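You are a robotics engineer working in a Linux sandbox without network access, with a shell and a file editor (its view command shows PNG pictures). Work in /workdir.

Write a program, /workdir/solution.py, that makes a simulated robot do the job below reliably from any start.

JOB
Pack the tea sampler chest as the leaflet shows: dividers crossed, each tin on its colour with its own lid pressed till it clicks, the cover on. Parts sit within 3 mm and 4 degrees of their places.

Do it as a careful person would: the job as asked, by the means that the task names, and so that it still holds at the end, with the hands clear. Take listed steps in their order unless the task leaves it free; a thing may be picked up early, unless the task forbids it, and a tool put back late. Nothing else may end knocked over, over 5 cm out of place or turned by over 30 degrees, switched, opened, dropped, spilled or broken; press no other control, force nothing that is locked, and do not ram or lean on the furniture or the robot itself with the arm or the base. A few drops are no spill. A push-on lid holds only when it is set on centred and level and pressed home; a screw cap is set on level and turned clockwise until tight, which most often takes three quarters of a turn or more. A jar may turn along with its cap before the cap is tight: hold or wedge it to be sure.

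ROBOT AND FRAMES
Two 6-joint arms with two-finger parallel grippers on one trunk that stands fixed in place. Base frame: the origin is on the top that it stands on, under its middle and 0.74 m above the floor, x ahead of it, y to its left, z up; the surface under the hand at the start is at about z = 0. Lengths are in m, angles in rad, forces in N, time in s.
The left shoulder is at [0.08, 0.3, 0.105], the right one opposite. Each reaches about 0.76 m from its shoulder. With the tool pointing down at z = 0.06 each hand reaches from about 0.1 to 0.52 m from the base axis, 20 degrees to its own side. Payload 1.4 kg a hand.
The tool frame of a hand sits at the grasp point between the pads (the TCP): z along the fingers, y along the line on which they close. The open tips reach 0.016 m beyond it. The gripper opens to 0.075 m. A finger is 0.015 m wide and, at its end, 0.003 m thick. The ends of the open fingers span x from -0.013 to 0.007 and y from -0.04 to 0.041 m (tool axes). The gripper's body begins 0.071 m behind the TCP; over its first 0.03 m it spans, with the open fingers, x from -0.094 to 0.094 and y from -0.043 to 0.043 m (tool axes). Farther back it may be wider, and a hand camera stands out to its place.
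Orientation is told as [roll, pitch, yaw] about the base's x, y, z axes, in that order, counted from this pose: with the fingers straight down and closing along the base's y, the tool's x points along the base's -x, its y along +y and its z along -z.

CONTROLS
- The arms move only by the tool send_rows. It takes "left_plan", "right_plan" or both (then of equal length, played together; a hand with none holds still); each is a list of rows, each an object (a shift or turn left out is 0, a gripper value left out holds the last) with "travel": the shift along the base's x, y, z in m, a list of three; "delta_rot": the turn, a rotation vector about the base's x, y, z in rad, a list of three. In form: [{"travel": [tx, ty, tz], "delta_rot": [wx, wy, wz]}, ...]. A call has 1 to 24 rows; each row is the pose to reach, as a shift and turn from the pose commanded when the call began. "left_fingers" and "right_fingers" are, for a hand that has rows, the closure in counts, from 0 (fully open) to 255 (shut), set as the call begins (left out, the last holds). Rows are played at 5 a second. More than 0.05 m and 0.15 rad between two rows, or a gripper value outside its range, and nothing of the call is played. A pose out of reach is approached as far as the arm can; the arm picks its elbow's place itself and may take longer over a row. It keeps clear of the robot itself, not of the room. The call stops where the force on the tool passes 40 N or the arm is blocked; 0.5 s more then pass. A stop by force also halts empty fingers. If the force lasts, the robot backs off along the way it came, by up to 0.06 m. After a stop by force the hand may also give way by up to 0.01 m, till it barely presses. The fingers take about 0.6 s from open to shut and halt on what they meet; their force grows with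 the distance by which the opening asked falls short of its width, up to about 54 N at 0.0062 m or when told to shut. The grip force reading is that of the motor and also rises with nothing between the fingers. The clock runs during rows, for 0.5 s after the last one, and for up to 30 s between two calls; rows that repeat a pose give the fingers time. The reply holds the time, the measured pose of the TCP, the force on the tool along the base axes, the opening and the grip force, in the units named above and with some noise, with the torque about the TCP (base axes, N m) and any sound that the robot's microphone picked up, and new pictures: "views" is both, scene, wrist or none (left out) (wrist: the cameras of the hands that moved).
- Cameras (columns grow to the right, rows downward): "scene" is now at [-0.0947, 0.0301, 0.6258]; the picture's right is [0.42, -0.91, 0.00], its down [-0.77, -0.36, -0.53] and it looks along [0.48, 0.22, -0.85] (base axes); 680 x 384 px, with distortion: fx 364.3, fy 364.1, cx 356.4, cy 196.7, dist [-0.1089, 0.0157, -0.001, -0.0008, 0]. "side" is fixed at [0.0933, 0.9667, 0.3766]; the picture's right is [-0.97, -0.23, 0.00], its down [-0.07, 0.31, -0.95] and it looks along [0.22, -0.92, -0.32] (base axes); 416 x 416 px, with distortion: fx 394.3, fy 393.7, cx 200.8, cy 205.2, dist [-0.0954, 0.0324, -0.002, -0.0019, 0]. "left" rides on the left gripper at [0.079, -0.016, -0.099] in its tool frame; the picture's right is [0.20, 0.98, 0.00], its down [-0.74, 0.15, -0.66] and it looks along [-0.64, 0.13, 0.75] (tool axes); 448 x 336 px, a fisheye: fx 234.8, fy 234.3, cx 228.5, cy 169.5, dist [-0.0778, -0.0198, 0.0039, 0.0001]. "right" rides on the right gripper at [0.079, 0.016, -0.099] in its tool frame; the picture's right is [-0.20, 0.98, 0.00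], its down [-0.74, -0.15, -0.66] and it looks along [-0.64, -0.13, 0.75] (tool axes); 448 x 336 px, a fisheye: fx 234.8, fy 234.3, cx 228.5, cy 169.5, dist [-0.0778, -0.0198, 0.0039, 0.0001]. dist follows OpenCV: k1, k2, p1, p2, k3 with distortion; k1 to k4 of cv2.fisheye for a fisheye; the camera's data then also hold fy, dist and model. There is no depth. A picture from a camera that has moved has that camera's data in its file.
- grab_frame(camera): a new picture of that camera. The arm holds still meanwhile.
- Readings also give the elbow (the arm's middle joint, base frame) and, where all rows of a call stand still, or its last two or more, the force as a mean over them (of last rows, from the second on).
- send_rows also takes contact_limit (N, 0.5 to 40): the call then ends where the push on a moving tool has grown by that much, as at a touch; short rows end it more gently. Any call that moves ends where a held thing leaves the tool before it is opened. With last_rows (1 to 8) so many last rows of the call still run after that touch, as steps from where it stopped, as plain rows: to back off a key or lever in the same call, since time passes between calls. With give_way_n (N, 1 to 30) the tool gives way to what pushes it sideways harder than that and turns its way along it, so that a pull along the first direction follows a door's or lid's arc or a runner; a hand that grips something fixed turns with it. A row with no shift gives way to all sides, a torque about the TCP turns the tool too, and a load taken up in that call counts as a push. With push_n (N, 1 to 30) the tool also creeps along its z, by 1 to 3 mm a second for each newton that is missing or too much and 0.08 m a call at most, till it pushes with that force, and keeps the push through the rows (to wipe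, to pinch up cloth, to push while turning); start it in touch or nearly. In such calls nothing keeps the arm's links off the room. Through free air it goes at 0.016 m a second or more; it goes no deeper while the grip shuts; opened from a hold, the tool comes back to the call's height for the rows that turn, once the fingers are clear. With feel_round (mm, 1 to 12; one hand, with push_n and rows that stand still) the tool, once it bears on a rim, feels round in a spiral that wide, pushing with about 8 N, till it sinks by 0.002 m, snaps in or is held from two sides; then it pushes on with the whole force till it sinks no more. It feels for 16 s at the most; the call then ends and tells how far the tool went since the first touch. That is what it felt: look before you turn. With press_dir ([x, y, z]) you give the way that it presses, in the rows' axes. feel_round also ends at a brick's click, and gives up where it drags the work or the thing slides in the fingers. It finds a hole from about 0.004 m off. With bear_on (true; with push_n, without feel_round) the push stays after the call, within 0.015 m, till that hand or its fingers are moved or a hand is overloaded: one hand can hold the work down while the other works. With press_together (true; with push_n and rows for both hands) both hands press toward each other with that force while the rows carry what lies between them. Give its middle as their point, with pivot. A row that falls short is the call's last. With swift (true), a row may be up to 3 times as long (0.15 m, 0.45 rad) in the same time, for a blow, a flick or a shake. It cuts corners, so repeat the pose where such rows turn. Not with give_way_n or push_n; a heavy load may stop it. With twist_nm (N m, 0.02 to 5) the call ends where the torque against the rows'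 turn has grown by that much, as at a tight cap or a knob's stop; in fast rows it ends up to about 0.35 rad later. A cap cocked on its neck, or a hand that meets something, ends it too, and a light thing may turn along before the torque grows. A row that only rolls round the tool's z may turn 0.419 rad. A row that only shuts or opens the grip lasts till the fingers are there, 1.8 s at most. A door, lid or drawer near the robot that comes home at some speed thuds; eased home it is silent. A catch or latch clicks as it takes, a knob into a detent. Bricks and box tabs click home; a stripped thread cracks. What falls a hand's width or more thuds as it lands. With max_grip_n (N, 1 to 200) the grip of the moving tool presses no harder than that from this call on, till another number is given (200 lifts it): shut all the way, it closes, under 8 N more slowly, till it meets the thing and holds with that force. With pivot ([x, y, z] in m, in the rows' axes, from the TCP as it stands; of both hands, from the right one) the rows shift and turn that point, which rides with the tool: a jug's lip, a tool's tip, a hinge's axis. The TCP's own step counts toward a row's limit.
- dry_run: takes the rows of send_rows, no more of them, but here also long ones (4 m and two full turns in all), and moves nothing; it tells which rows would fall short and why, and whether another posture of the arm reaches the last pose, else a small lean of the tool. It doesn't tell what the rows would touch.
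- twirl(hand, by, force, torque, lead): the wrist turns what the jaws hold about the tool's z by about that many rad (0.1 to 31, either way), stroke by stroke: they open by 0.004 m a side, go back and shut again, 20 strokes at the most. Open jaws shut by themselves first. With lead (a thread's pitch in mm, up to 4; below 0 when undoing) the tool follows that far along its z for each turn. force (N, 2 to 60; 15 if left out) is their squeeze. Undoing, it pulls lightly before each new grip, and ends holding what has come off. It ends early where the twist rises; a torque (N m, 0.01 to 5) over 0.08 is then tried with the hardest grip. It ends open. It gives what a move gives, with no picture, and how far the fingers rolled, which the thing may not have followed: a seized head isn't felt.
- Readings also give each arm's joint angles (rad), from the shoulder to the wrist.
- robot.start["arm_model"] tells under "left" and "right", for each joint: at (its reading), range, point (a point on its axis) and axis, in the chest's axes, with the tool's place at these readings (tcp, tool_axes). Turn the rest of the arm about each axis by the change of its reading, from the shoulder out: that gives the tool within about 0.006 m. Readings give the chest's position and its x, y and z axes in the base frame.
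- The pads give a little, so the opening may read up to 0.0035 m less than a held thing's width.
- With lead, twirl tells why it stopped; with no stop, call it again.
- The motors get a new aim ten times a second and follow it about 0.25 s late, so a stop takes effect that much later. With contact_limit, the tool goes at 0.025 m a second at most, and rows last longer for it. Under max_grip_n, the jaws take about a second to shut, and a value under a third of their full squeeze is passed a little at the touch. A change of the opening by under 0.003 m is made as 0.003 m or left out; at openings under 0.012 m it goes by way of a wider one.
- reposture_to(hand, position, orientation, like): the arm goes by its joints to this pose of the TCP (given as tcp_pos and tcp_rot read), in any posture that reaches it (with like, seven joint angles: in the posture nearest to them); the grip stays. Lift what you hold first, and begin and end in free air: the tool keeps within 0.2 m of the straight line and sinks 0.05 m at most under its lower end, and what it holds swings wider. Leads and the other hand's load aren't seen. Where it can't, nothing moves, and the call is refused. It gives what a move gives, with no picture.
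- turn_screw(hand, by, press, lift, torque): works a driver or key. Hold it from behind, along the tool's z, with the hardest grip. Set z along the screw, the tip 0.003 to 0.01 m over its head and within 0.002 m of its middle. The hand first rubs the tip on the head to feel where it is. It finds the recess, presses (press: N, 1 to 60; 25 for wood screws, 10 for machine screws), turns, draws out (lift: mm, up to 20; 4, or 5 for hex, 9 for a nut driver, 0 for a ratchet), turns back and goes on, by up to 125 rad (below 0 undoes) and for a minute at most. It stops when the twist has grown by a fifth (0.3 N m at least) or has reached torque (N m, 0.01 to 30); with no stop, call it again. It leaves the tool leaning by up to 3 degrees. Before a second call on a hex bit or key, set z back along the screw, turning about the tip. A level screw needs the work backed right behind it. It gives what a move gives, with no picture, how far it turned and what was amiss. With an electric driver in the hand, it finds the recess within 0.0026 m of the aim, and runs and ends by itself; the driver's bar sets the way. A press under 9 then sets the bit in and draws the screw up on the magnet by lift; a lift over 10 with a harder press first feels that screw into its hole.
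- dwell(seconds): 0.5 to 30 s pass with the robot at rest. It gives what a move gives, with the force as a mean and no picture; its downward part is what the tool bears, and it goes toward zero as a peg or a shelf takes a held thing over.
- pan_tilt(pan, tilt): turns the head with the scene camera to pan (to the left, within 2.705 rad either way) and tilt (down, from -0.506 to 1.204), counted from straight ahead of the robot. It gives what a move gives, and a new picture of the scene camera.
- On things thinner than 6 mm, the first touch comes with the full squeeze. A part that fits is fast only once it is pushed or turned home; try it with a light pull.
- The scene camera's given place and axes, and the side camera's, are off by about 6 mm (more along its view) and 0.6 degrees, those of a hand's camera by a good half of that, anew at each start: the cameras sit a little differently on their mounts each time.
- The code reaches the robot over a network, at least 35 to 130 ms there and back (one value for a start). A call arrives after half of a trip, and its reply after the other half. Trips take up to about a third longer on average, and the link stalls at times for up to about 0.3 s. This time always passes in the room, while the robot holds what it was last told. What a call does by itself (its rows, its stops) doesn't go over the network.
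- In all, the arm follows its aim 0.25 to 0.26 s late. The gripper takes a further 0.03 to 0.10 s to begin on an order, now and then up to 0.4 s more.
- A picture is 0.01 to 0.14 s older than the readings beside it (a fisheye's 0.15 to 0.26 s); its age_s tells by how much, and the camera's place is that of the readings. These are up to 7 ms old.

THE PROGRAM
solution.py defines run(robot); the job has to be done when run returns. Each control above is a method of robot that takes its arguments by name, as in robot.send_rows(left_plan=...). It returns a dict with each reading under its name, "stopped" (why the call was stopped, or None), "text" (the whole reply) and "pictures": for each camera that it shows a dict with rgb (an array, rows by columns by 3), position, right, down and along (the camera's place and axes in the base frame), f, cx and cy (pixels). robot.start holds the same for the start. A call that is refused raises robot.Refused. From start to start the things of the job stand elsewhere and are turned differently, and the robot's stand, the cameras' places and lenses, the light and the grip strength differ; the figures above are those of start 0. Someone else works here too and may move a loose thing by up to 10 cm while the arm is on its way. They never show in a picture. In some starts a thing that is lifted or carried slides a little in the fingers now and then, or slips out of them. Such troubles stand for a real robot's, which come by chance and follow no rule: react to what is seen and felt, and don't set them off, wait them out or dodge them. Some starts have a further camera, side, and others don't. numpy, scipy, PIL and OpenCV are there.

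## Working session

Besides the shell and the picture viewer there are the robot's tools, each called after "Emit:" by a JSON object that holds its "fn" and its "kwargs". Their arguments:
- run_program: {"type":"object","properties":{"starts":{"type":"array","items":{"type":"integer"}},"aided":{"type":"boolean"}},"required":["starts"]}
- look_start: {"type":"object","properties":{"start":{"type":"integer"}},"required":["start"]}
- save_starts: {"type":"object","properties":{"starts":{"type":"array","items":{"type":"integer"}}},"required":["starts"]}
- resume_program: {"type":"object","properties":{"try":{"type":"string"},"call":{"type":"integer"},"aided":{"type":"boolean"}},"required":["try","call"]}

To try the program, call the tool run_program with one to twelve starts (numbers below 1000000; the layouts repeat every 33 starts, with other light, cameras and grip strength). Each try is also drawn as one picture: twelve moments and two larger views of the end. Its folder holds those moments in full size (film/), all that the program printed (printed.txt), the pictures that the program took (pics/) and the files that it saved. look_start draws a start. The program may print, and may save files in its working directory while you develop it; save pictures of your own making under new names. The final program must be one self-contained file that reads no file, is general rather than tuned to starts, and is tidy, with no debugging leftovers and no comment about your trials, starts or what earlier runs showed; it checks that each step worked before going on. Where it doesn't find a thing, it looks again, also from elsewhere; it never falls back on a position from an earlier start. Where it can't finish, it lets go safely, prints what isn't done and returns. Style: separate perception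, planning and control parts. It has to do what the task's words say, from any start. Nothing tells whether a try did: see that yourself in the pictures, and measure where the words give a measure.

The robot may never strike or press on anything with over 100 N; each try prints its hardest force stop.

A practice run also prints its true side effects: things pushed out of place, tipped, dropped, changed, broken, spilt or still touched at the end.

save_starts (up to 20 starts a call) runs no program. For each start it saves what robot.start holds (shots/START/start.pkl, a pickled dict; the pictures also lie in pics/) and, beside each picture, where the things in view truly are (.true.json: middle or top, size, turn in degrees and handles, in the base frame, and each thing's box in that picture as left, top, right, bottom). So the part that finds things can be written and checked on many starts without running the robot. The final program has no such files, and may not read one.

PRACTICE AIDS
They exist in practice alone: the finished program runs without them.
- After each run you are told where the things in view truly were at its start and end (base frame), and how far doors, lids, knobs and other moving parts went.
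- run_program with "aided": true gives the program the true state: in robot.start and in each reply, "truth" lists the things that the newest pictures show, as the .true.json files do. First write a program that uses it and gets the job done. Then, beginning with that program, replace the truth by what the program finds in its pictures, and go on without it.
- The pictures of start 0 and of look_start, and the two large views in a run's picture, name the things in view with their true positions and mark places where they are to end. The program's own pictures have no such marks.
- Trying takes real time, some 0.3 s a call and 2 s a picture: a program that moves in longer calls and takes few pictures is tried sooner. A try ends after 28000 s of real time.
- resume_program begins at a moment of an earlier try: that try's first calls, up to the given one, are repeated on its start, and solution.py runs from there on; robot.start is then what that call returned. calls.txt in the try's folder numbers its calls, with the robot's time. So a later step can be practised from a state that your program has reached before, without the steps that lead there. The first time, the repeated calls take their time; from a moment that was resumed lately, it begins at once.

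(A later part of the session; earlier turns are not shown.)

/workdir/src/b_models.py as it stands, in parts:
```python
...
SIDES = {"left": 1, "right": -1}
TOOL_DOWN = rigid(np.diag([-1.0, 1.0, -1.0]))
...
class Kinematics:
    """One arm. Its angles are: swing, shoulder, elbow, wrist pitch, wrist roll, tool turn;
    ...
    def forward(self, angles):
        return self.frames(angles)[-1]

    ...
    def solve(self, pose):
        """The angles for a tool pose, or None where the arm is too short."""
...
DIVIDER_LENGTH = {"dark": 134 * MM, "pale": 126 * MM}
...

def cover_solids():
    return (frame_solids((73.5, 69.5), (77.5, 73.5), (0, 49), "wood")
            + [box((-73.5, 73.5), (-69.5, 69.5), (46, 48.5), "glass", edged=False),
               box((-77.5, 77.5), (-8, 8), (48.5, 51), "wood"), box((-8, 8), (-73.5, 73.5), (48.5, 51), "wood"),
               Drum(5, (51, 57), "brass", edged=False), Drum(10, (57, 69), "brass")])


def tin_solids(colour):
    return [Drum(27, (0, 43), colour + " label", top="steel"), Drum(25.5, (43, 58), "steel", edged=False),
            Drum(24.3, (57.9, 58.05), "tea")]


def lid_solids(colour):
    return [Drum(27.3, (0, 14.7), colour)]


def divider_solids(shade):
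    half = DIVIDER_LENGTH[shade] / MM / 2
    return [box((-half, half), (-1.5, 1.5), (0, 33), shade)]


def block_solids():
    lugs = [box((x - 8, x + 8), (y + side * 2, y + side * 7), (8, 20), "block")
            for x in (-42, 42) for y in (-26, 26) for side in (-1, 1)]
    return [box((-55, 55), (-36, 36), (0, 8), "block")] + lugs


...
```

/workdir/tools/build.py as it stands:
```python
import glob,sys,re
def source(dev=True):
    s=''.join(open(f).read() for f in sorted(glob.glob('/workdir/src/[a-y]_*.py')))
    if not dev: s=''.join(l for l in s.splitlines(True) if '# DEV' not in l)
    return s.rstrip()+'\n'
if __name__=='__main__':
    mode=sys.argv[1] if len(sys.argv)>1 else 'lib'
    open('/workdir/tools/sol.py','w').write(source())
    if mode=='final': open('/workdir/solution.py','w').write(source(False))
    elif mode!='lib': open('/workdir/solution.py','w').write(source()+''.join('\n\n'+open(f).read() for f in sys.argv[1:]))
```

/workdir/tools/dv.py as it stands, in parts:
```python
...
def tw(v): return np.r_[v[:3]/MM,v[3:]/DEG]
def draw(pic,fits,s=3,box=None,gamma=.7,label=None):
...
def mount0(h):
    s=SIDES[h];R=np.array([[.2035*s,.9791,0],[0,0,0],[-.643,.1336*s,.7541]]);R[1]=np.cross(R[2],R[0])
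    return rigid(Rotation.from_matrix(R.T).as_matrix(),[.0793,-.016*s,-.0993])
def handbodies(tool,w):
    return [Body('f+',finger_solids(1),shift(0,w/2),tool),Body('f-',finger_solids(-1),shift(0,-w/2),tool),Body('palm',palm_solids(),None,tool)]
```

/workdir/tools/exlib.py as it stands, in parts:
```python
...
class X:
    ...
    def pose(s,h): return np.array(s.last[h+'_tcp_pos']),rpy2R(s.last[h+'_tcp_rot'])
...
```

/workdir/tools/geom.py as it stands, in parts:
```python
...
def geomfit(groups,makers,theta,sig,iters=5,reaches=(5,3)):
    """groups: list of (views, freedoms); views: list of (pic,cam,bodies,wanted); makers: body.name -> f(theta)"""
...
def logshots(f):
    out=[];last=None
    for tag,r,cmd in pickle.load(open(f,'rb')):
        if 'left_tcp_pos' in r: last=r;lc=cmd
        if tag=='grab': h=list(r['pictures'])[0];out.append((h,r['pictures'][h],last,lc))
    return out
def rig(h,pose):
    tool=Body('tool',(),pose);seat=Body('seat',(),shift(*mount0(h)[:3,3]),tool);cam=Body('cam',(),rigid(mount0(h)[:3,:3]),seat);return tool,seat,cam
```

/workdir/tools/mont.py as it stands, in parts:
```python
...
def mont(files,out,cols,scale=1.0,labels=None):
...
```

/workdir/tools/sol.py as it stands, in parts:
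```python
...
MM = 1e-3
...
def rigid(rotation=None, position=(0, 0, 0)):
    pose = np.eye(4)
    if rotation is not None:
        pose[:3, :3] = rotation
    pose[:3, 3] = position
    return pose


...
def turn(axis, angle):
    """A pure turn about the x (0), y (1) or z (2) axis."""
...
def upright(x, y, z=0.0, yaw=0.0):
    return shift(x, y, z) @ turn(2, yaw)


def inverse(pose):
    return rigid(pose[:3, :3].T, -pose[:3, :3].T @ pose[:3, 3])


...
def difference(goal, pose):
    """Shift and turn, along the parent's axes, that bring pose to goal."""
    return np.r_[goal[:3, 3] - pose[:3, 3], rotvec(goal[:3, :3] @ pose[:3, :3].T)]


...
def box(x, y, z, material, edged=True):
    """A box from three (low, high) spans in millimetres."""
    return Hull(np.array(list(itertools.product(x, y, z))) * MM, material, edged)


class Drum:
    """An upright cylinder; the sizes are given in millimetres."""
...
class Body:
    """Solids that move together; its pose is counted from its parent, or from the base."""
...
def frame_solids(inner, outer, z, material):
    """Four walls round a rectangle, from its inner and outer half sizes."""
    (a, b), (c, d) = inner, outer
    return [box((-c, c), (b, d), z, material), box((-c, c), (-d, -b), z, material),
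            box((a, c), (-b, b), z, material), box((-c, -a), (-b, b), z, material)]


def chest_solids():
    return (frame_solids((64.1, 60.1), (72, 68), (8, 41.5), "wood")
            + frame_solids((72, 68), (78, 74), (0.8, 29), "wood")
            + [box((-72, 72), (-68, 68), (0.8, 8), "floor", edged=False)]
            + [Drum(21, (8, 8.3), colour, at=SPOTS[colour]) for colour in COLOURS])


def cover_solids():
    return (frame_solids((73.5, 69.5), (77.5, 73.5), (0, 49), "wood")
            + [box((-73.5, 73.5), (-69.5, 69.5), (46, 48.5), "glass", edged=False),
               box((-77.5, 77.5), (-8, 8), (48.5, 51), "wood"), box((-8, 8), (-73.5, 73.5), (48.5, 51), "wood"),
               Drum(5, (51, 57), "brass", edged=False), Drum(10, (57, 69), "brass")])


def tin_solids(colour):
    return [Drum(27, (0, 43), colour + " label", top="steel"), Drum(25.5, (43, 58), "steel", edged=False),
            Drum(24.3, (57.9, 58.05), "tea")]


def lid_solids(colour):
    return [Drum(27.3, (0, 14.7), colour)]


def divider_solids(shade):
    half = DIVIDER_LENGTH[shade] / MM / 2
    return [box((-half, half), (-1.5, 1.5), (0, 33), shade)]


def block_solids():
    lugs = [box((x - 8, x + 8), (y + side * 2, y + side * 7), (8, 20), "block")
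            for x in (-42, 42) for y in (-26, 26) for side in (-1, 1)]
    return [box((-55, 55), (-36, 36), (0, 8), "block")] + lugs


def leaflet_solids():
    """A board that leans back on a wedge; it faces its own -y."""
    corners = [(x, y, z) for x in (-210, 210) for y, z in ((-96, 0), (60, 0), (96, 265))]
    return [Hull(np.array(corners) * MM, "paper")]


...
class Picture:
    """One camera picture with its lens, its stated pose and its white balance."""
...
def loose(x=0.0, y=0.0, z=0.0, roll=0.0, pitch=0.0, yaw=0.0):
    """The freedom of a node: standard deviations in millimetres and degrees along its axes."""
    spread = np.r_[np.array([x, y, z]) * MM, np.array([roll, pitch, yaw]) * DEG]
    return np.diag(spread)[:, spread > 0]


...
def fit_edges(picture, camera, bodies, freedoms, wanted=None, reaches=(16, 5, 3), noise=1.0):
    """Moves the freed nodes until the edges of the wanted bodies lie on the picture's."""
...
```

View /workdir/tmp/m.png

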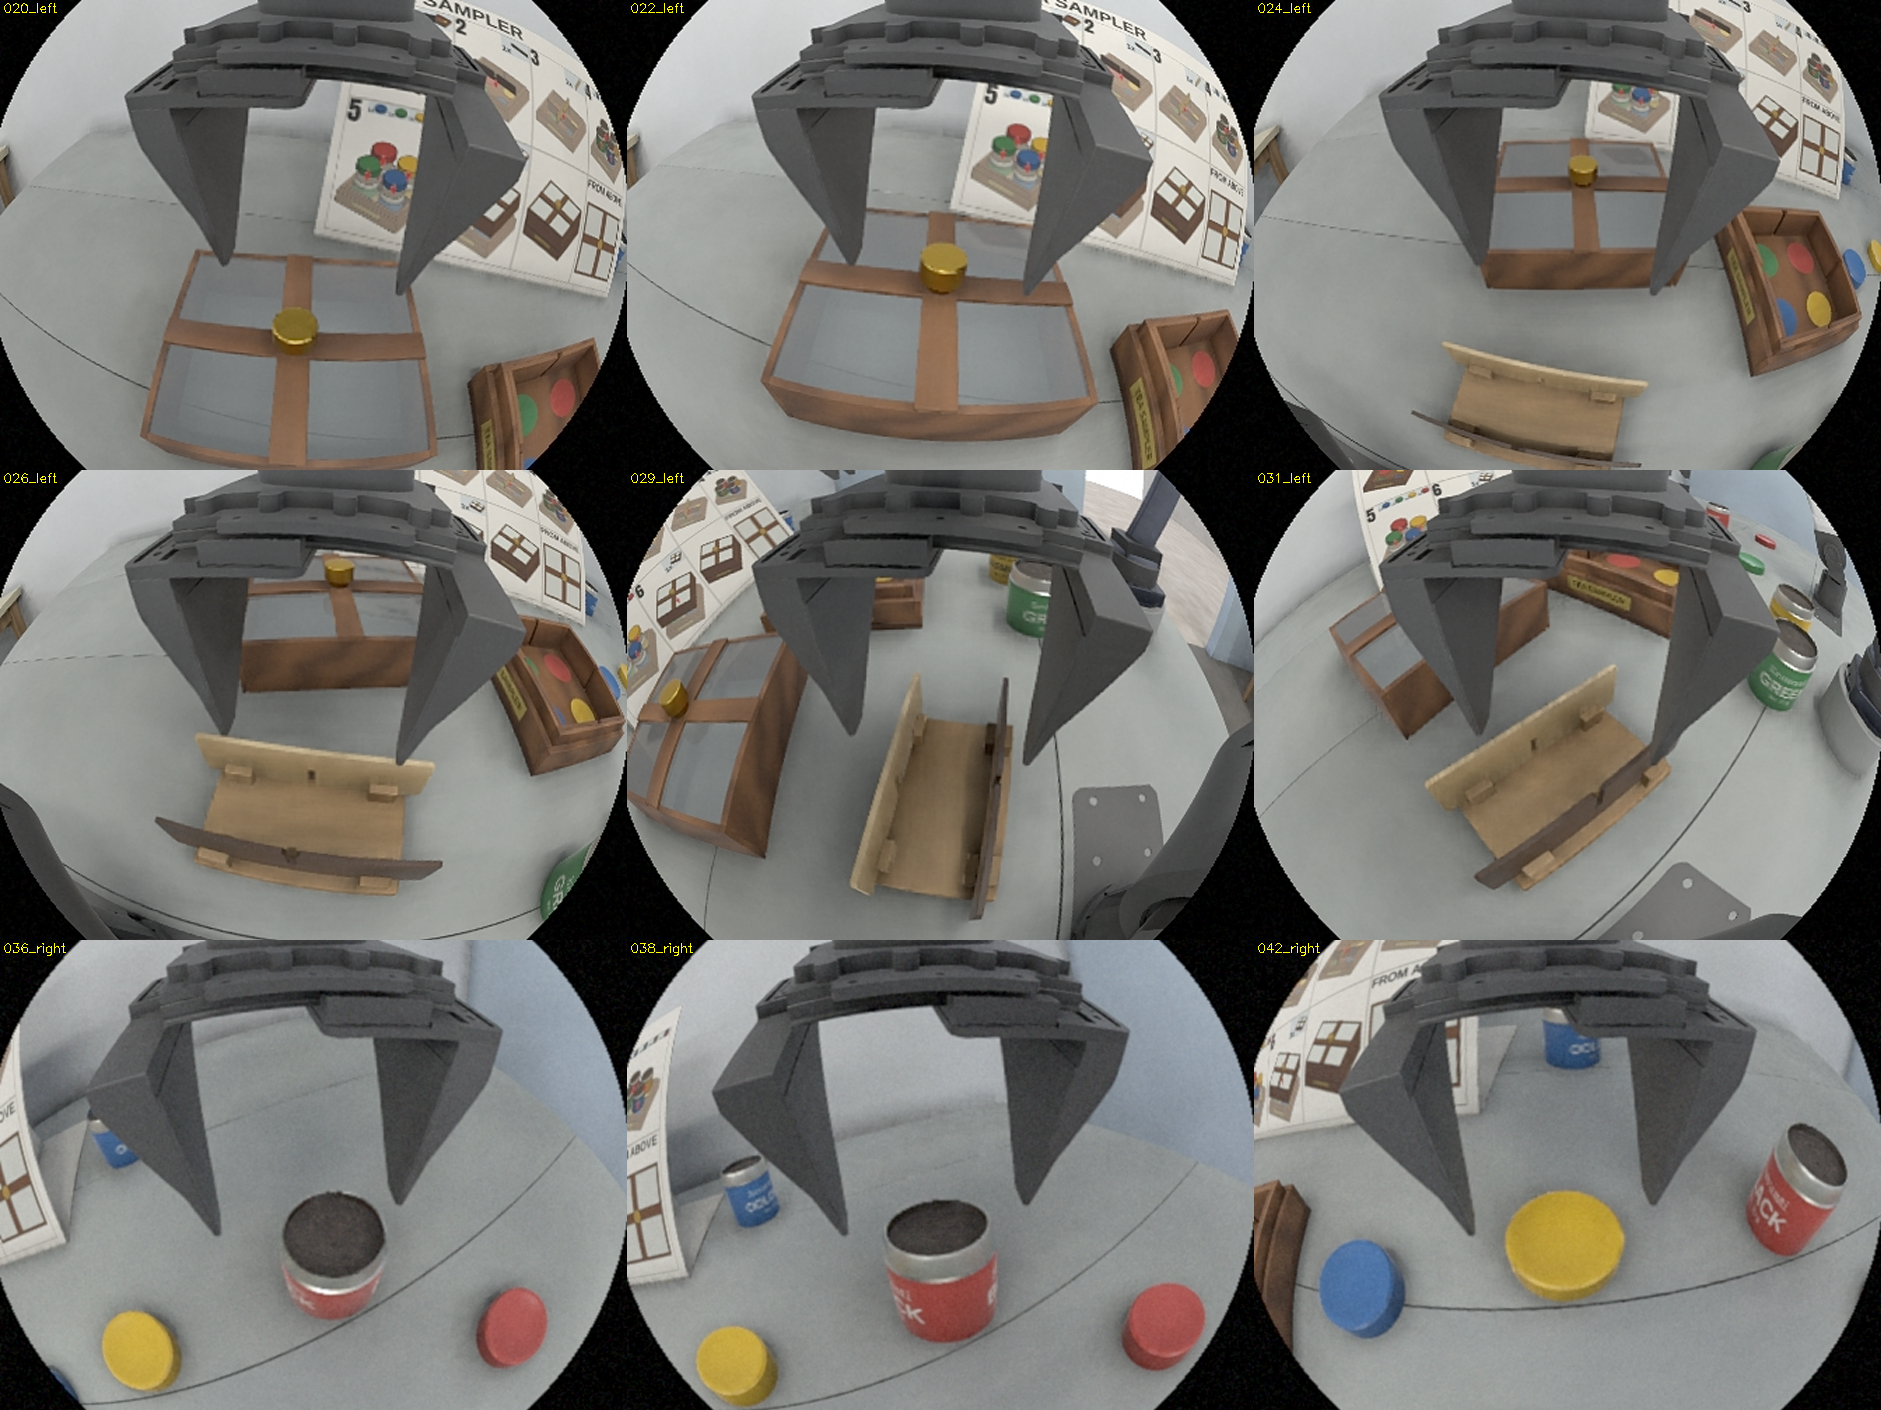

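```bash
cd /workdir && cat > tmp/t6.py <<'E'
import sys; sys.path.insert(0,'tools')
from geom import *
S=logshots('runs/005_start16/log.pkl')
S6=logshots('runs/006_start16/log.pkl')
T={t['name']:t for t in json.load(open('shots/16/pics/000_scene.true.json'))['things']}
def at(n,z=0): t=T[n];return upright(t['centre'][0],t['centre'][1],z,t['yaw']*DEG)
MOUNT={}
for h,i in (('right',0),('left',-1)):
    tool,seat,cam=rig(h,np.eye(4));B=handbodies(tool,.075);fit_edges(Picture(S6[i][1]),cam,B,{seat:loose(3,3,3,.35,.35,.35)});MOUNT[h]=seat.pose
def world():
    W={'chest':Body('chest',chest_solids(),at('sampler chest')),'cover':Body('cover',cover_solids(),at('chest cover')),'block':Body('block',block_solids(),at('divider block')),
     'leaflet':Body('leaflet',leaflet_solids(),at('leaflet'))}
    for s in('dark','pale'): W[s]=Body(s,divider_solids(s),at(s+' divider',.008))
    for c in COLOURS: W[c+' tin']=Body(c+' tin',tin_solids(c),at(c+' tea tin'));W[c+' lid']=Body(c+' lid',lid_solids(c),at(c+' tin lid'))
    return W
W=world()
if __name__=='__main__':
  ims=[];G=[]
  for k,(h,shot,r,cmd) in enumerate(S):
    pic=Picture(shot);tool,seat,cam=rig(h,pic.pose@inverse(mount0(h)));read=tool.pose;seat.pose=MOUNT[h]
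    B=handbodies(tool,.075)+list(W.values())
    f=fit_edges(pic,cam,B,{tool:loose(6,6,6,2.5,2.5,2.5)},[b for b in W.values()],(25,8,3,3))
    print(k,h,tw(difference(tool.pose,read)),{b.name:(f.found[b],f.expected[b]) for b in W.values() if f.expected[b]>20})
    ims.append(draw(pic,f,2));G.append((h,tool.pose))
  pickle.dump(G,open('tmp/p5.pkl','wb'))
  mont([ims[i] for i in (8,10,12,14,15,16)],'tmp/m.png',2)
E
python3 tmp/t6.py
```

```text
0 left [ 2.45  2.48  1.83  1.57 -0.8  -1.64] {'chest': (508, 577), 'cover': (517, 841), 'leaflet': (56, 240), 'yellow lid': (69, 70), 'blue tin': (42, 82), 'blue lid': (62, 62)}
1 left [ 6.3   3.71 -1.11  1.34 -0.71 -1.4 ] {'chest': (545, 582), 'cover': (202, 301), 'leaflet': (80, 288), 'red tin': (25, 31), 'red lid': (95, 96), 'yellow tin': (18, 26), 'yellow lid': (33, 33), 'green lid': (93, 95), 'blue tin': (61, 102), 'blue lid': (55, 56)}
2 left [ 6.08  0.54 -0.01  0.78 -0.94 -1.79] {'chest': (566, 578), 'cover': (149, 235), 'leaflet': (47, 135), 'red lid': (59, 65), 'yellow tin': (26, 35), 'green lid': (93, 95), 'blue lid': (28, 37)}
3 left [ 3.95 -0.72 -1.53  1.58 -1.32 -0.85] {'chest': (554, 608), 'leaflet': (0, 107), 'yellow tin': (74, 132), 'yellow lid': (65, 72), 'blue lid': (62, 69)}
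4 left [ 2.31 -0.15 -2.53  2.06 -1.78 -2.98] {'chest': (573, 610), 'cover': (307, 543), 'leaflet': (0, 75), 'yellow lid': (79, 95), 'blue tin': (49, 77), 'blue lid': (74, 94)}
5 left [ 5.64  0.17 -1.15  1.52 -1.65 -1.35] {'chest': (615, 732), 'cover': (138, 249), 'leaflet': (8, 194), 'red lid': (59, 71), 'yellow tin': (64, 89), 'green lid': (91, 95), 'blue tin': (31, 52), 'blue lid': (21, 22)}
6 left [ 1.52 -2.51 -0.27  1.51 -1.45 -1.27] {'chest': (505, 577), 'cover': (42, 166), 'leaflet': (0, 138), 'red tin': (55, 55), 'yellow tin': (82, 163), 'yellow lid': (93, 94), 'green tin': (50, 65), 'green lid': (31, 33), 'blue lid': (49, 49)}
7 left [ 0.1  -4.76  3.19  2.94 -0.63 -2.61] {'chest': (247, 280), 'cover': (440, 712), 'leaflet': (71, 204)}
8 left [ 1.96 -0.58  4.5   3.17  0.14 -1.02] {'chest': (223, 292), 'cover': (444, 726), 'leaflet': (67, 155)}
9 left [ 3.51  0.33  1.01  1.29 -1.32 -2.03] {'chest': (605, 710), 'cover': (371, 606), 'block': (61, 92), 'leaflet': (18, 154), 'dark': (91, 142), 'pale': (29, 114), 'blue tin': (69, 110), 'blue lid': (41, 48)}
10 left [ 3.28  0.58  3.69  1.65 -1.31 -1.75] {'chest': (415, 519), 'cover': (163, 298), 'block': (103, 177), 'leaflet': (6, 89), 'dark': (118, 121), 'pale': (16, 111), 'green tin': (20, 22), 'blue tin': (38, 65)}
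11 left [ 4.4  -3.42  0.9   1.44 -2.01 -1.41] {'chest': (98, 118), 'cover': (376, 711), 'block': (100, 139), 'leaflet': (4, 61), 'dark': (7, 113), 'pale': (94, 121), 'green tin': (35, 35)}
12 left [ 3.56 -1.2   0.94  1.55 -1.46 -2.51] {'chest': (67, 78), 'cover': (248, 355), 'block': (95, 131), 'dark': (77, 95), 'pale': (49, 113), 'yellow tin': (34, 43), 'green tin': (89, 113)}
13 right [ 5.28  4.97  1.93  1.06 -2.42  0.54] {'leaflet': (89, 173), 'red tin': (82, 143), 'red lid': (84, 94), 'yellow lid': (64, 93), 'blue tin': (46, 69)}
14 right [ 0.26  0.83  5.08  0.43 -2.28  0.51] {'leaflet': (51, 171), 'red tin': (86, 156), 'red lid': (67, 69), 'yellow lid': (27, 63), 'blue tin': (94, 157)}
15 right [ 1.59  0.13  2.54  2.24 -0.38 -0.35] {'chest': (108, 123), 'leaflet': (97, 143), 'red tin': (69, 158), 'yellow lid': (84, 94), 'blue tin': (15, 48), 'blue lid': (89, 94)}
16 right [-1.8   1.82  0.19  3.23  0.83 -0.61] {'chest': (574, 627), 'cover': (422, 665), 'block': (27, 47), 'leaflet': (26, 122), 'dark': (6, 55), 'yellow tin': (8, 40), 'green tin': (97, 147), 'blue lid': (74, 96)}
17 right [-6.84  0.7   0.19  1.6   0.97  0.83] {'chest': (314, 333), 'cover': (233, 505), 'block': (72, 98), 'leaflet': (0, 167), 'dark': (17, 91), 'pale': (80, 114), 'green tin': (11, 54)}
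18 right [-8.04  0.17  4.45  0.67  0.65  0.87] {'chest': (120, 149), 'cover': (394, 627), 'block': (46, 95), 'leaflet': (1, 111), 'dark': (18, 105), 'pale': (92, 112)}
```

View /workdir/tmp/m.png

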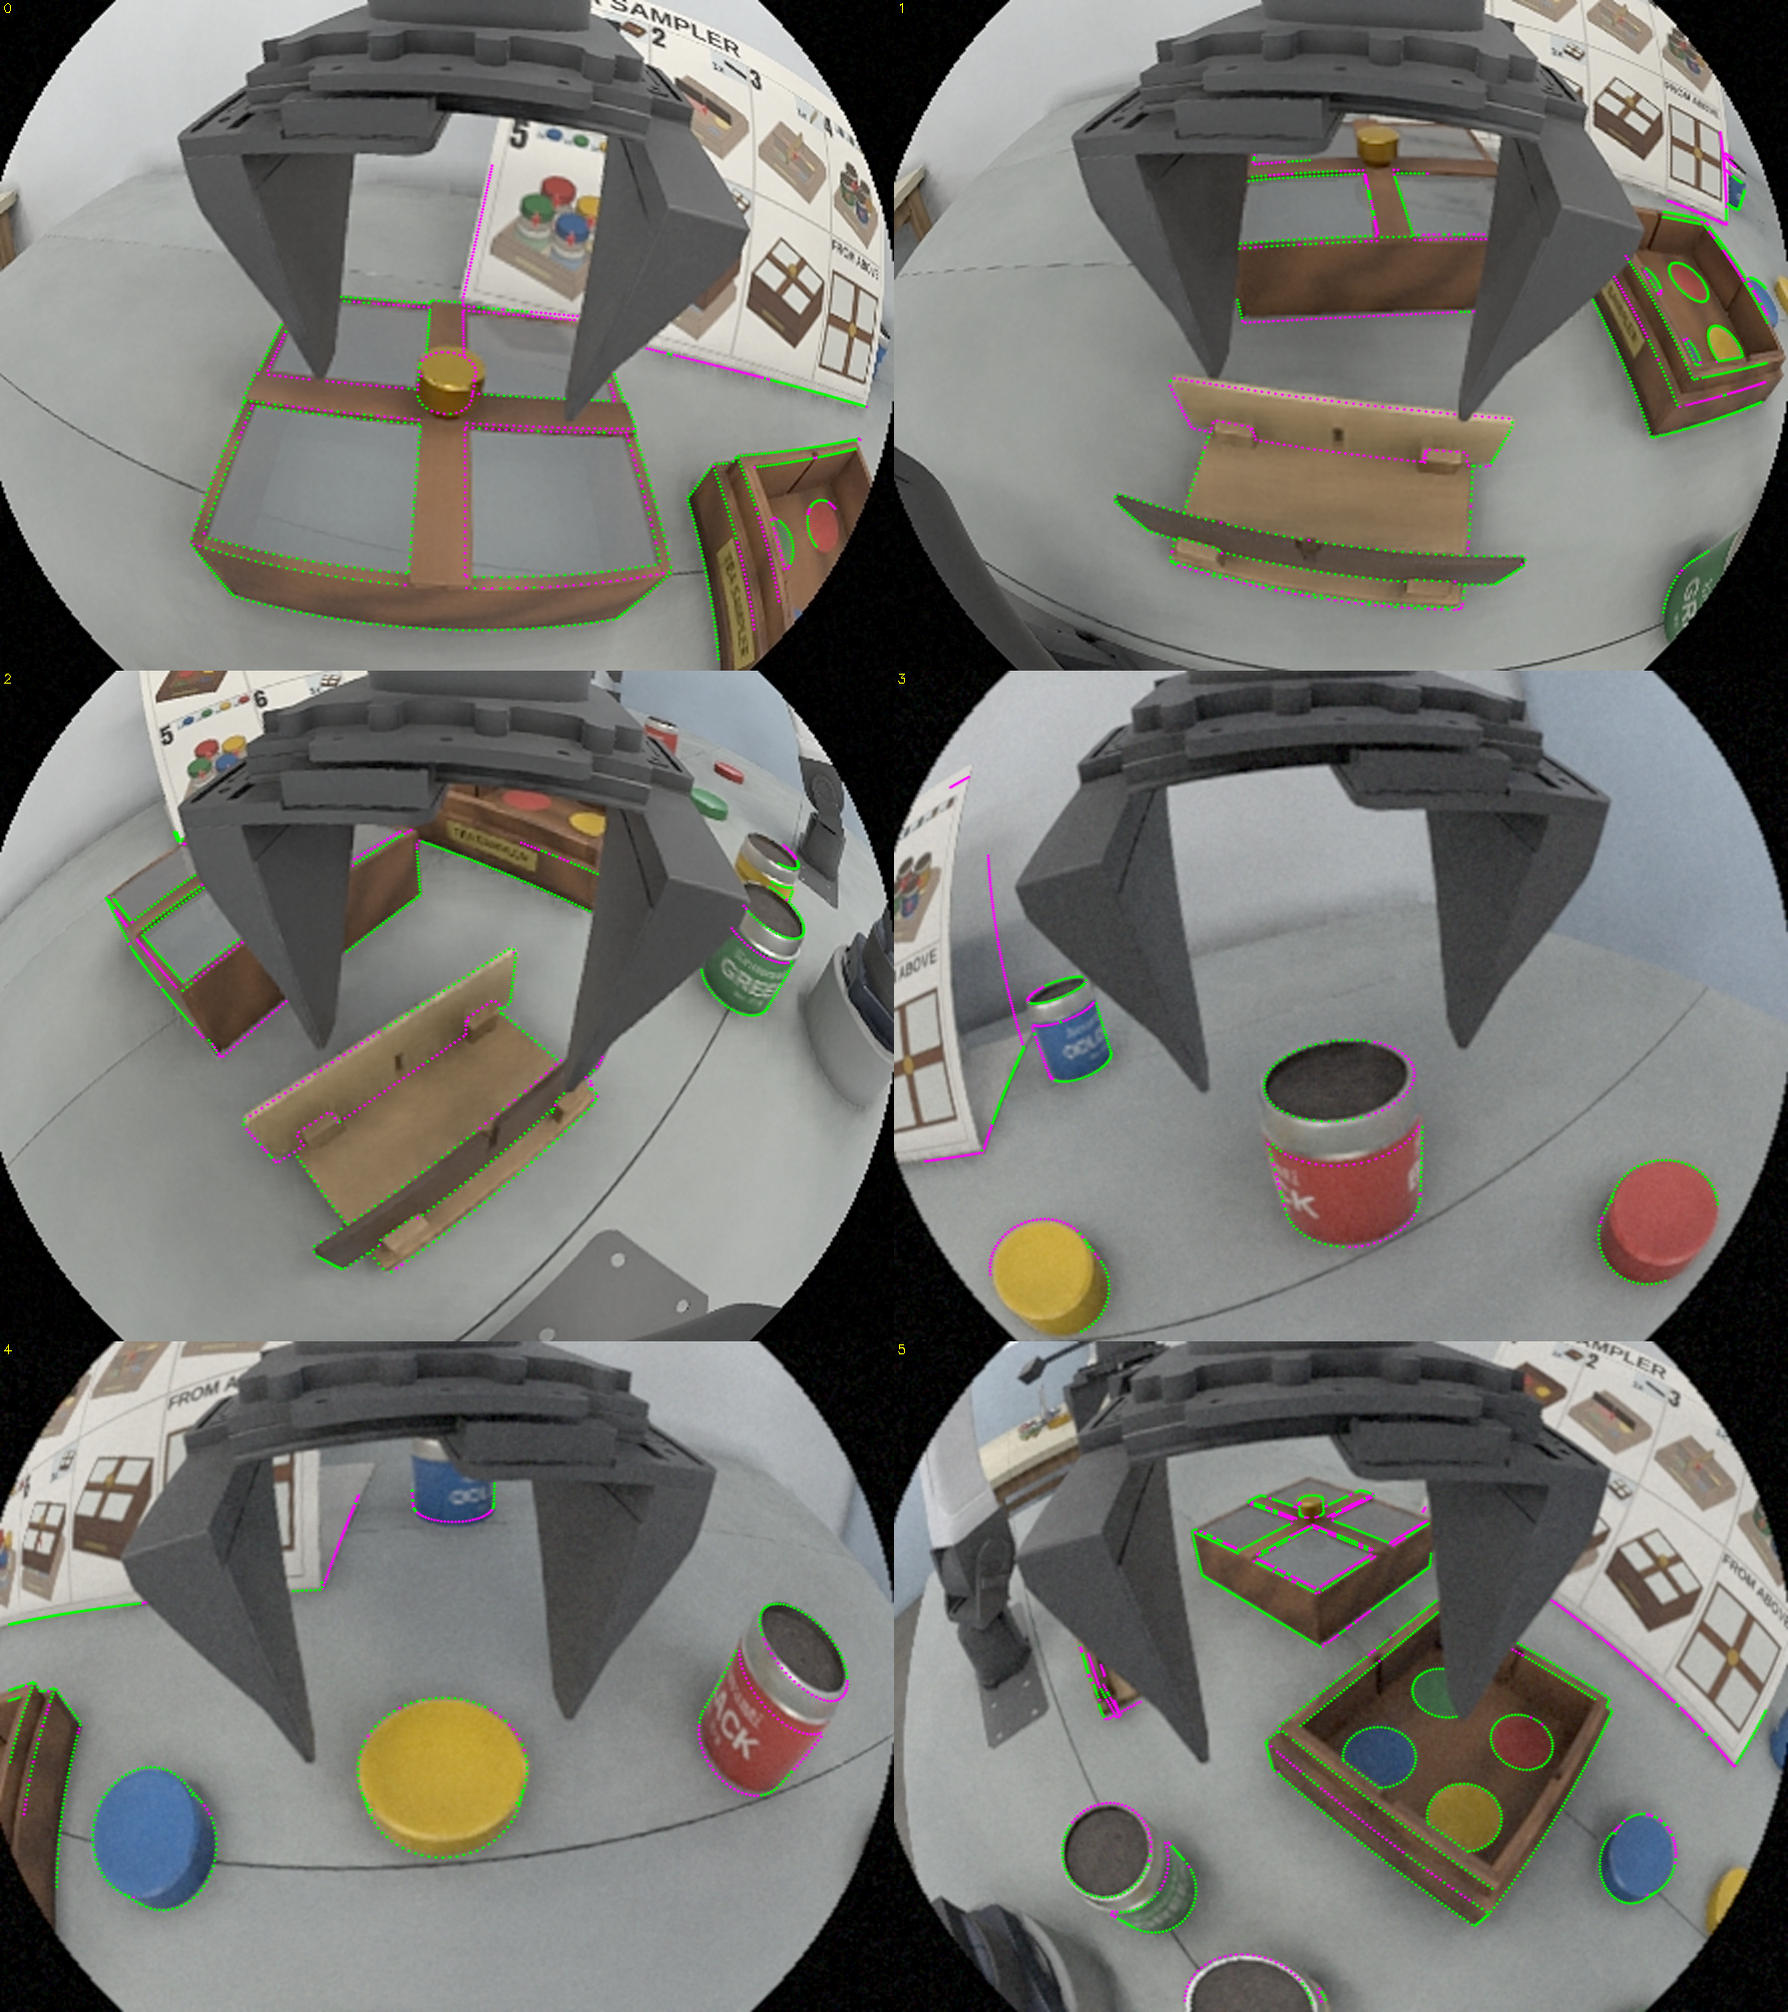

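```bash
cd /workdir && cat > tmp/t7.py <<'E'
import sys; sys.path.insert(0,'tools');sys.path.insert(0,'tmp')
from t6 import *
views=[];free={}
want=[b for b in W.values() if b.name!='leaflet']
for k,(h,shot,r,cmd) in enumerate(S+S6[6:-6:4]):
    pic=Picture(shot);tool,seat,cam=rig(h,pic.pose@inverse(mount0(h)));read=tool.pose;seat.pose=MOUNT[h]
    B=handbodies(tool,.075)+list(W.values())
    f=fit_edges(pic,cam,B,{tool:loose(6,6,6,2.5,2.5,2.5)},want,(25,8,3,3))
    views.append((pic,cam,B,want));free[tool]=loose(5,5,5,2,2,2)
for b in want:
    if b.name!='chest': free[b]=loose(.6,.6,0,0,0,.5) if 'tin' not in b.name and 'lid' not in b.name else loose(.6,.6)
names='cw ct cz cg bw bz kr k0 k1 | tr t0 t1 nr mr mz | lr lz | dl pl d0 d1 dt | bx by bz'.replace('| ','').split()
def P(t): return dict(zip(names,t))
def cover(t):
    p=P(t);a,b=77.5+p['cw'],73.5+p['cw'];c,d=a-p['ct'],b-p['ct'];w=p['bw']
    return (frame_solids((c,d),(a,b),(0.3,p['cz']),'wood')+[box((-c,c),(-d,d),(44,p['cg']),'glass',False),box((-a+1,a-1),(-w,w),(45,p['bz']),'wood'),box((-w,w),(-b+1,b-1),(45,p['bz']),'wood'),Drum(5,(51,57),'brass',edged=False),Drum(p['kr'],(p['k0'],p['k1']),'brass')])
def tin(c): return lambda t:(lambda p:[Drum(p['tr'],(p['t0'],p['t1']),c+' label',top='steel'),Drum(25.5,(43,56),'steel',edged=False),Drum(p['mr'],(p['mz']-.1,p['mz']),'tea')])(P(t))
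def lid(c): return lambda t:[Drum(P(t)['lr'],(0.2,P(t)['lz']),c)]
def div(s): return lambda t:(lambda p:[box((-p[s[0]+'l'],p[s[0]+'l']),(-p['dt'],p['dt']),(p['d0'],p['d1']),s)])(P(t))
def blk(t):
    p=P(t);return [box((-p['bx'],p['bx']),(-p['by'],p['by']),(0.2,8),'block')]+block_solids()[1:]
mk={'cover':cover,'block':blk,'dark':div('dark'),'pale':div('pale')}
for c in COLOURS: mk[c+' tin']=tin(c);mk[c+' lid']=lid(c)
t0=[0,4,49,48.5,8,51,11,57,69, 27,0.5,44,25.5,24.3,58, 27.3,14.7, 67,63,0,33,1.5, 55,36,8]
names[-1]='bzz'
t=geomfit([[views,free]],mk,t0,1.0,7)
print({k:round(v,2) for k,v in P(t).items()})
ims=[]
for i in (8,10,12,14,15,16):
    pic,cam,B,w=views[i];f=fit_edges(pic,cam,B,{cam.parent.parent:loose(.1,.1,.1)},w,(3,));ims.append(draw(pic,f,2))
mont(ims,'tmp/m.png',2)
E
time python3 tmp/t7.py
```

```text
0 36573 mad 0.292 [ 0.22  4.43 46.55 48.5   8.92 48.98 11.65 55.99 68.07 26.61  0.8  45.47 25.5  23.14 57.93 27.12 14.03 66.85 62.65  0.22 32.47  1.56 54.54 35.91  8.  ]
1 36314 mad 0.162 [ 0.33  4.5  45.98 48.5   9.39 48.12 11.8  55.81 67.94 26.51  0.79 45.55 25.5  23.07 57.98 27.14 13.95 66.77 62.71  0.44 32.39  1.58 54.47 35.91  8.  ]
2 32177 mad 0.137 [ 0.27  4.52 45.88 48.5   9.07 48.6  11.76 57.09 67.98 26.47  0.77 45.49 25.5  23.05 57.98 27.13 14.01 66.68 62.69  0.53 32.46  1.57 54.41 35.78  8.  ]
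3 34716 mad 0.134 [ 0.25  4.54 45.86 48.5   9.07 48.57 11.75 56.43 68.06 26.43  0.75 45.46 25.5  23.04 57.99 27.13 14.02 66.64 62.68  0.61 32.51  1.57 54.38 35.7   8.  ]
4 33121 mad 0.124 [ 0.23  4.55 45.86 48.5   9.02 48.65 11.75 56.26 68.11 26.42  0.74 45.43 25.5  23.03 58.   27.12 14.06 66.62 62.69  0.6  32.55  1.56 54.35 35.67  8.  ]
5 33067 mad 0.121 [ 0.22  4.55 45.87 48.5   8.99 48.68 11.75 56.18 68.13 26.42  0.75 45.42 25.5  23.03 57.99 27.12 14.08 66.6  62.69  0.61 32.58  1.56 54.33 35.66  8.  ]
6 33074 mad 0.120 [ 0.22  4.54 45.87 48.5   8.98 48.7  11.76 56.16 68.13 26.43  0.76 45.42 25.5  23.03 57.99 27.12 14.09 66.59 62.69  0.61 32.59  1.56 54.31 35.66  8.  ]
sd [0.04 0.03 0.04 1.   0.02 0.04 0.04 0.13 0.09 0.04 0.08 0.07 1.   0.03 0.06 0.02 0.06 0.11 0.08 0.18 0.11 0.03 0.05 0.05 1.  ]
{'cw': np.float64(0.22), 'ct': np.float64(4.54), 'cz': np.float64(45.87), 'cg': np.float64(48.5), 'bw': np.float64(8.98), 'bz': np.float64(48.7), 'kr': np.float64(11.76), 'k0': np.float64(56.16), 'k1': np.float64(68.13), 'tr': np.float64(26.43), 't0': np.float64(0.76), 't1': np.float64(45.42), 'nr': np.float64(25.5), 'mr': np.float64(23.03), 'mz': np.float64(57.99), 'lr': np.float64(27.12), 'lz': np.float64(14.09), 'dl': np.float64(66.59), 'pl': np.float64(62.69), 'd0': np.float64(0.61), 'd1': np.float64(32.59), 'dt': np.float64(1.56), 'bx': np.float64(54.31), 'by': np.float64(35.66), 'bzz': np.float64(8.0)}
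real	0m42.185s
user	0m47.247s
sys	0m1.187s
```

View /workdir/tmp/m.png

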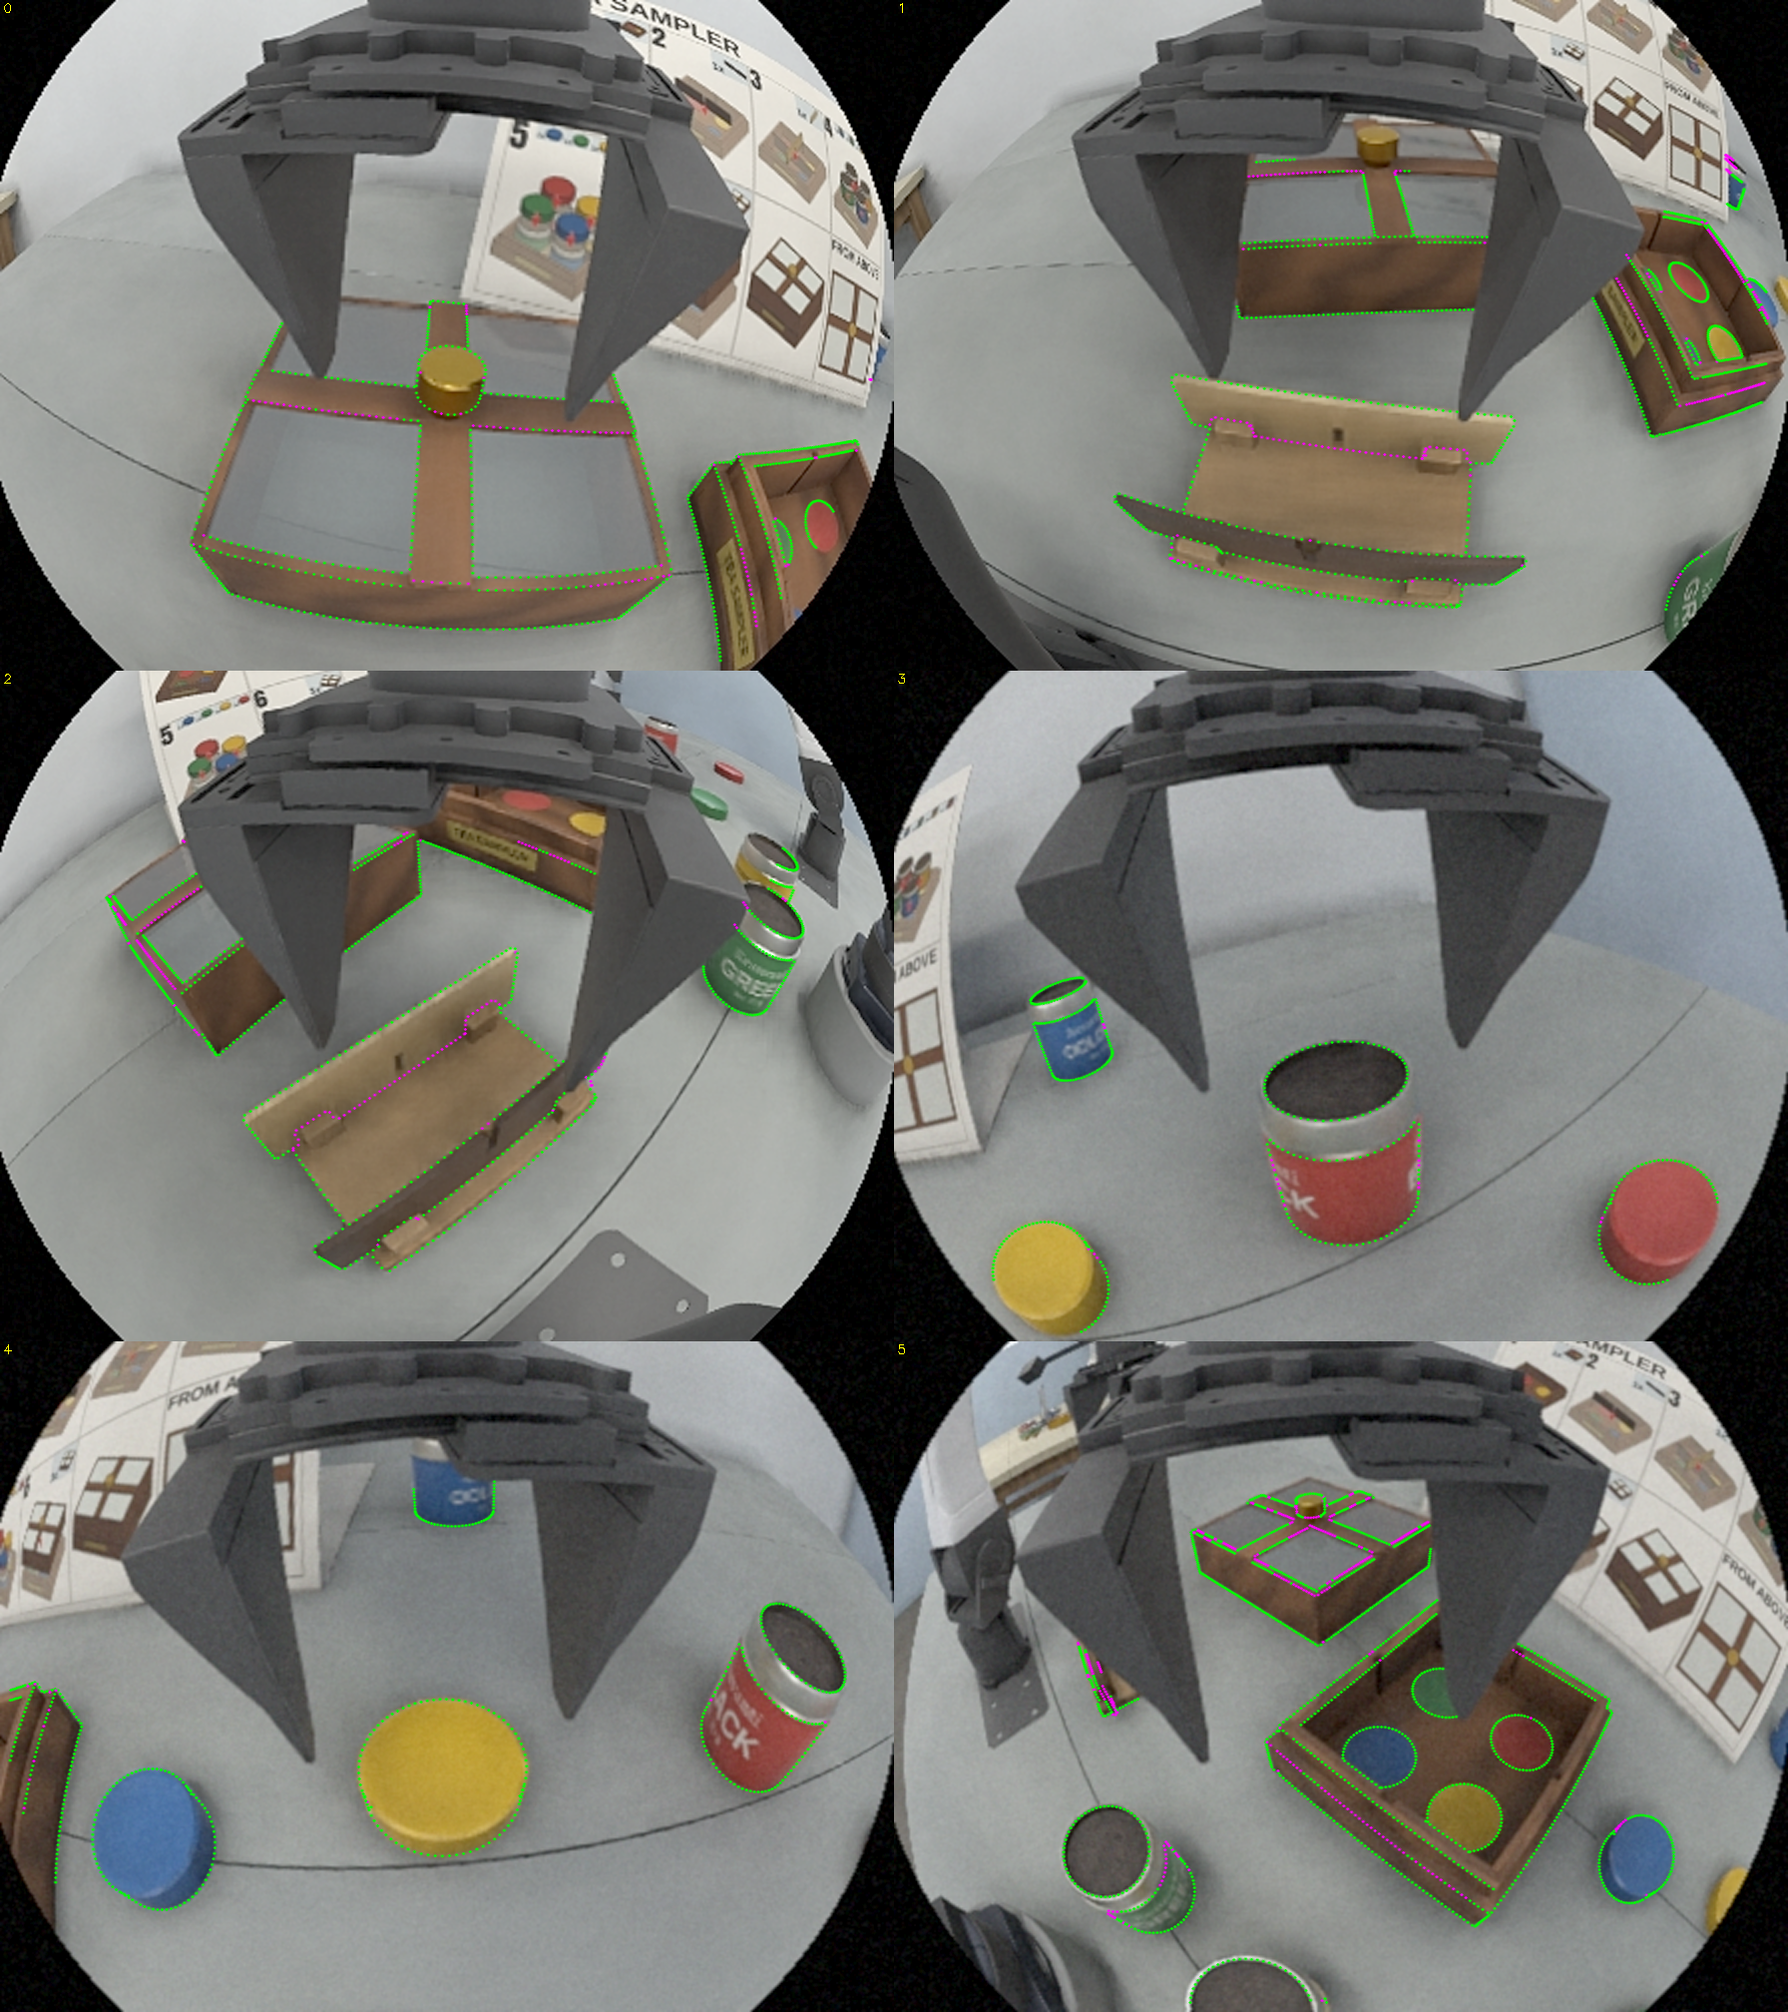

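```bash
cd /workdir && python3 - <<'E'
s=open('src/b_models.py').read()
a=s.index('def cover_solids');b=s.index('def block_solids')
s=s[:a]+'''def cover_solids():
    return (frame_solids((73.2, 69.2), (77.7, 73.7), (0.3, 45.9), "wood")
            + [box((-73.2, 73.2), (-69.2, 69.2), (44, 45.8), "glass", edged=False),
               box((-77, 77), (-9, 9), (45.8, 48.7), "wood"), box((-9, 9), (-73, 73), (45.8, 48.7), "wood"),
               Drum(5, (48.7, 56), "brass", edged=False), Drum(11.8, (56.2, 68.2), "brass")])


def tin_solids(colour):
    return [Drum(26.45, (0.75, 45.4), colour + " label", top="steel"), Drum(25.5, (45.4, 57.8), "steel", edged=False),
            Drum(23.05, (57.9, 58.0), "tea")]


def lid_solids(colour):
    return [Drum(27.15, (0.2, 14.1), colour)]


def divider_solids(shade):
    half = DIVIDER_LENGTH[shade] / MM / 2 - 0.35
    return [box((-half, half), (-1.55, 1.55), (0.5, 32.6), shade)]


'''+s[b:]
s=s.replace('box((-55, 55), (-36, 36), (0, 8), "block")','box((-54.4, 54.4), (-35.7, 35.7), (0.2, 8), "block")')
open('src/b_models.py','w').write(s)
E
cat > tmp/e1.py <<'E'
import pickle
def qread(h,r):
    j=r[h+'_joint angles'];s=SIDES[h]
    return np.array([-s*j[0],j[1],j[3]-np.pi/2,j[4]-np.pi/2,s*(j[5]-np.pi/2),s*j[6]])
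def readpose(r,h): return rigid(Rotation.from_euler('xyz',r[h+'_tcp_rot']).as_matrix(),r[h+'_tcp_pos'])@TOOL_DOWN
def run(robot):
    np.set_printoptions(precision=1,suppress=True,linewidth=170)
    h='left';K=Kinematics(h);cmd=readpose(robot.start,h);log=[]
    def go(qs,**kw):
        nonlocal cmd
        P=[K.forward(q) for q in qs]
        rows=[{'travel':list(difference(p,cmd)[:3]),'delta_rot':list(difference(p,cmd)[3:])} for p in P]
        r=robot.send_rows(left_plan=rows,**kw);cmd=P[-1];log.append((qs,qread(h,r),K.solve(readpose(r,h)),r['t'],r['left_ft_force']));return r
    q=K.solve(cmd)
    goal=K.solve(upright(.36,.12,.125,-.5)@turn(1,-.25)@TOOL_DOWN)
    r=go([q+(goal-q)*k/10 for k in range(1,11)]);q=goal
    print(r['text']);print([k for k in r])
    for k in range(3): go([q])
    rng=np.random.default_rng(0)
    # ramps of small steps
    for step,n in((.003,16),(-.003,16),(.0015,26),(-.006,8),(.006,8),(-.0015,26)):
        for k in range(n):
            q=q+step*np.array([1,1,-1,-1,1,1]);go([q])
        go([q])
    pickle.dump(log,open('log.pkl','wb'))
E
python3 tools/build.py tmp/e1.py
```

```text
(no output)
```

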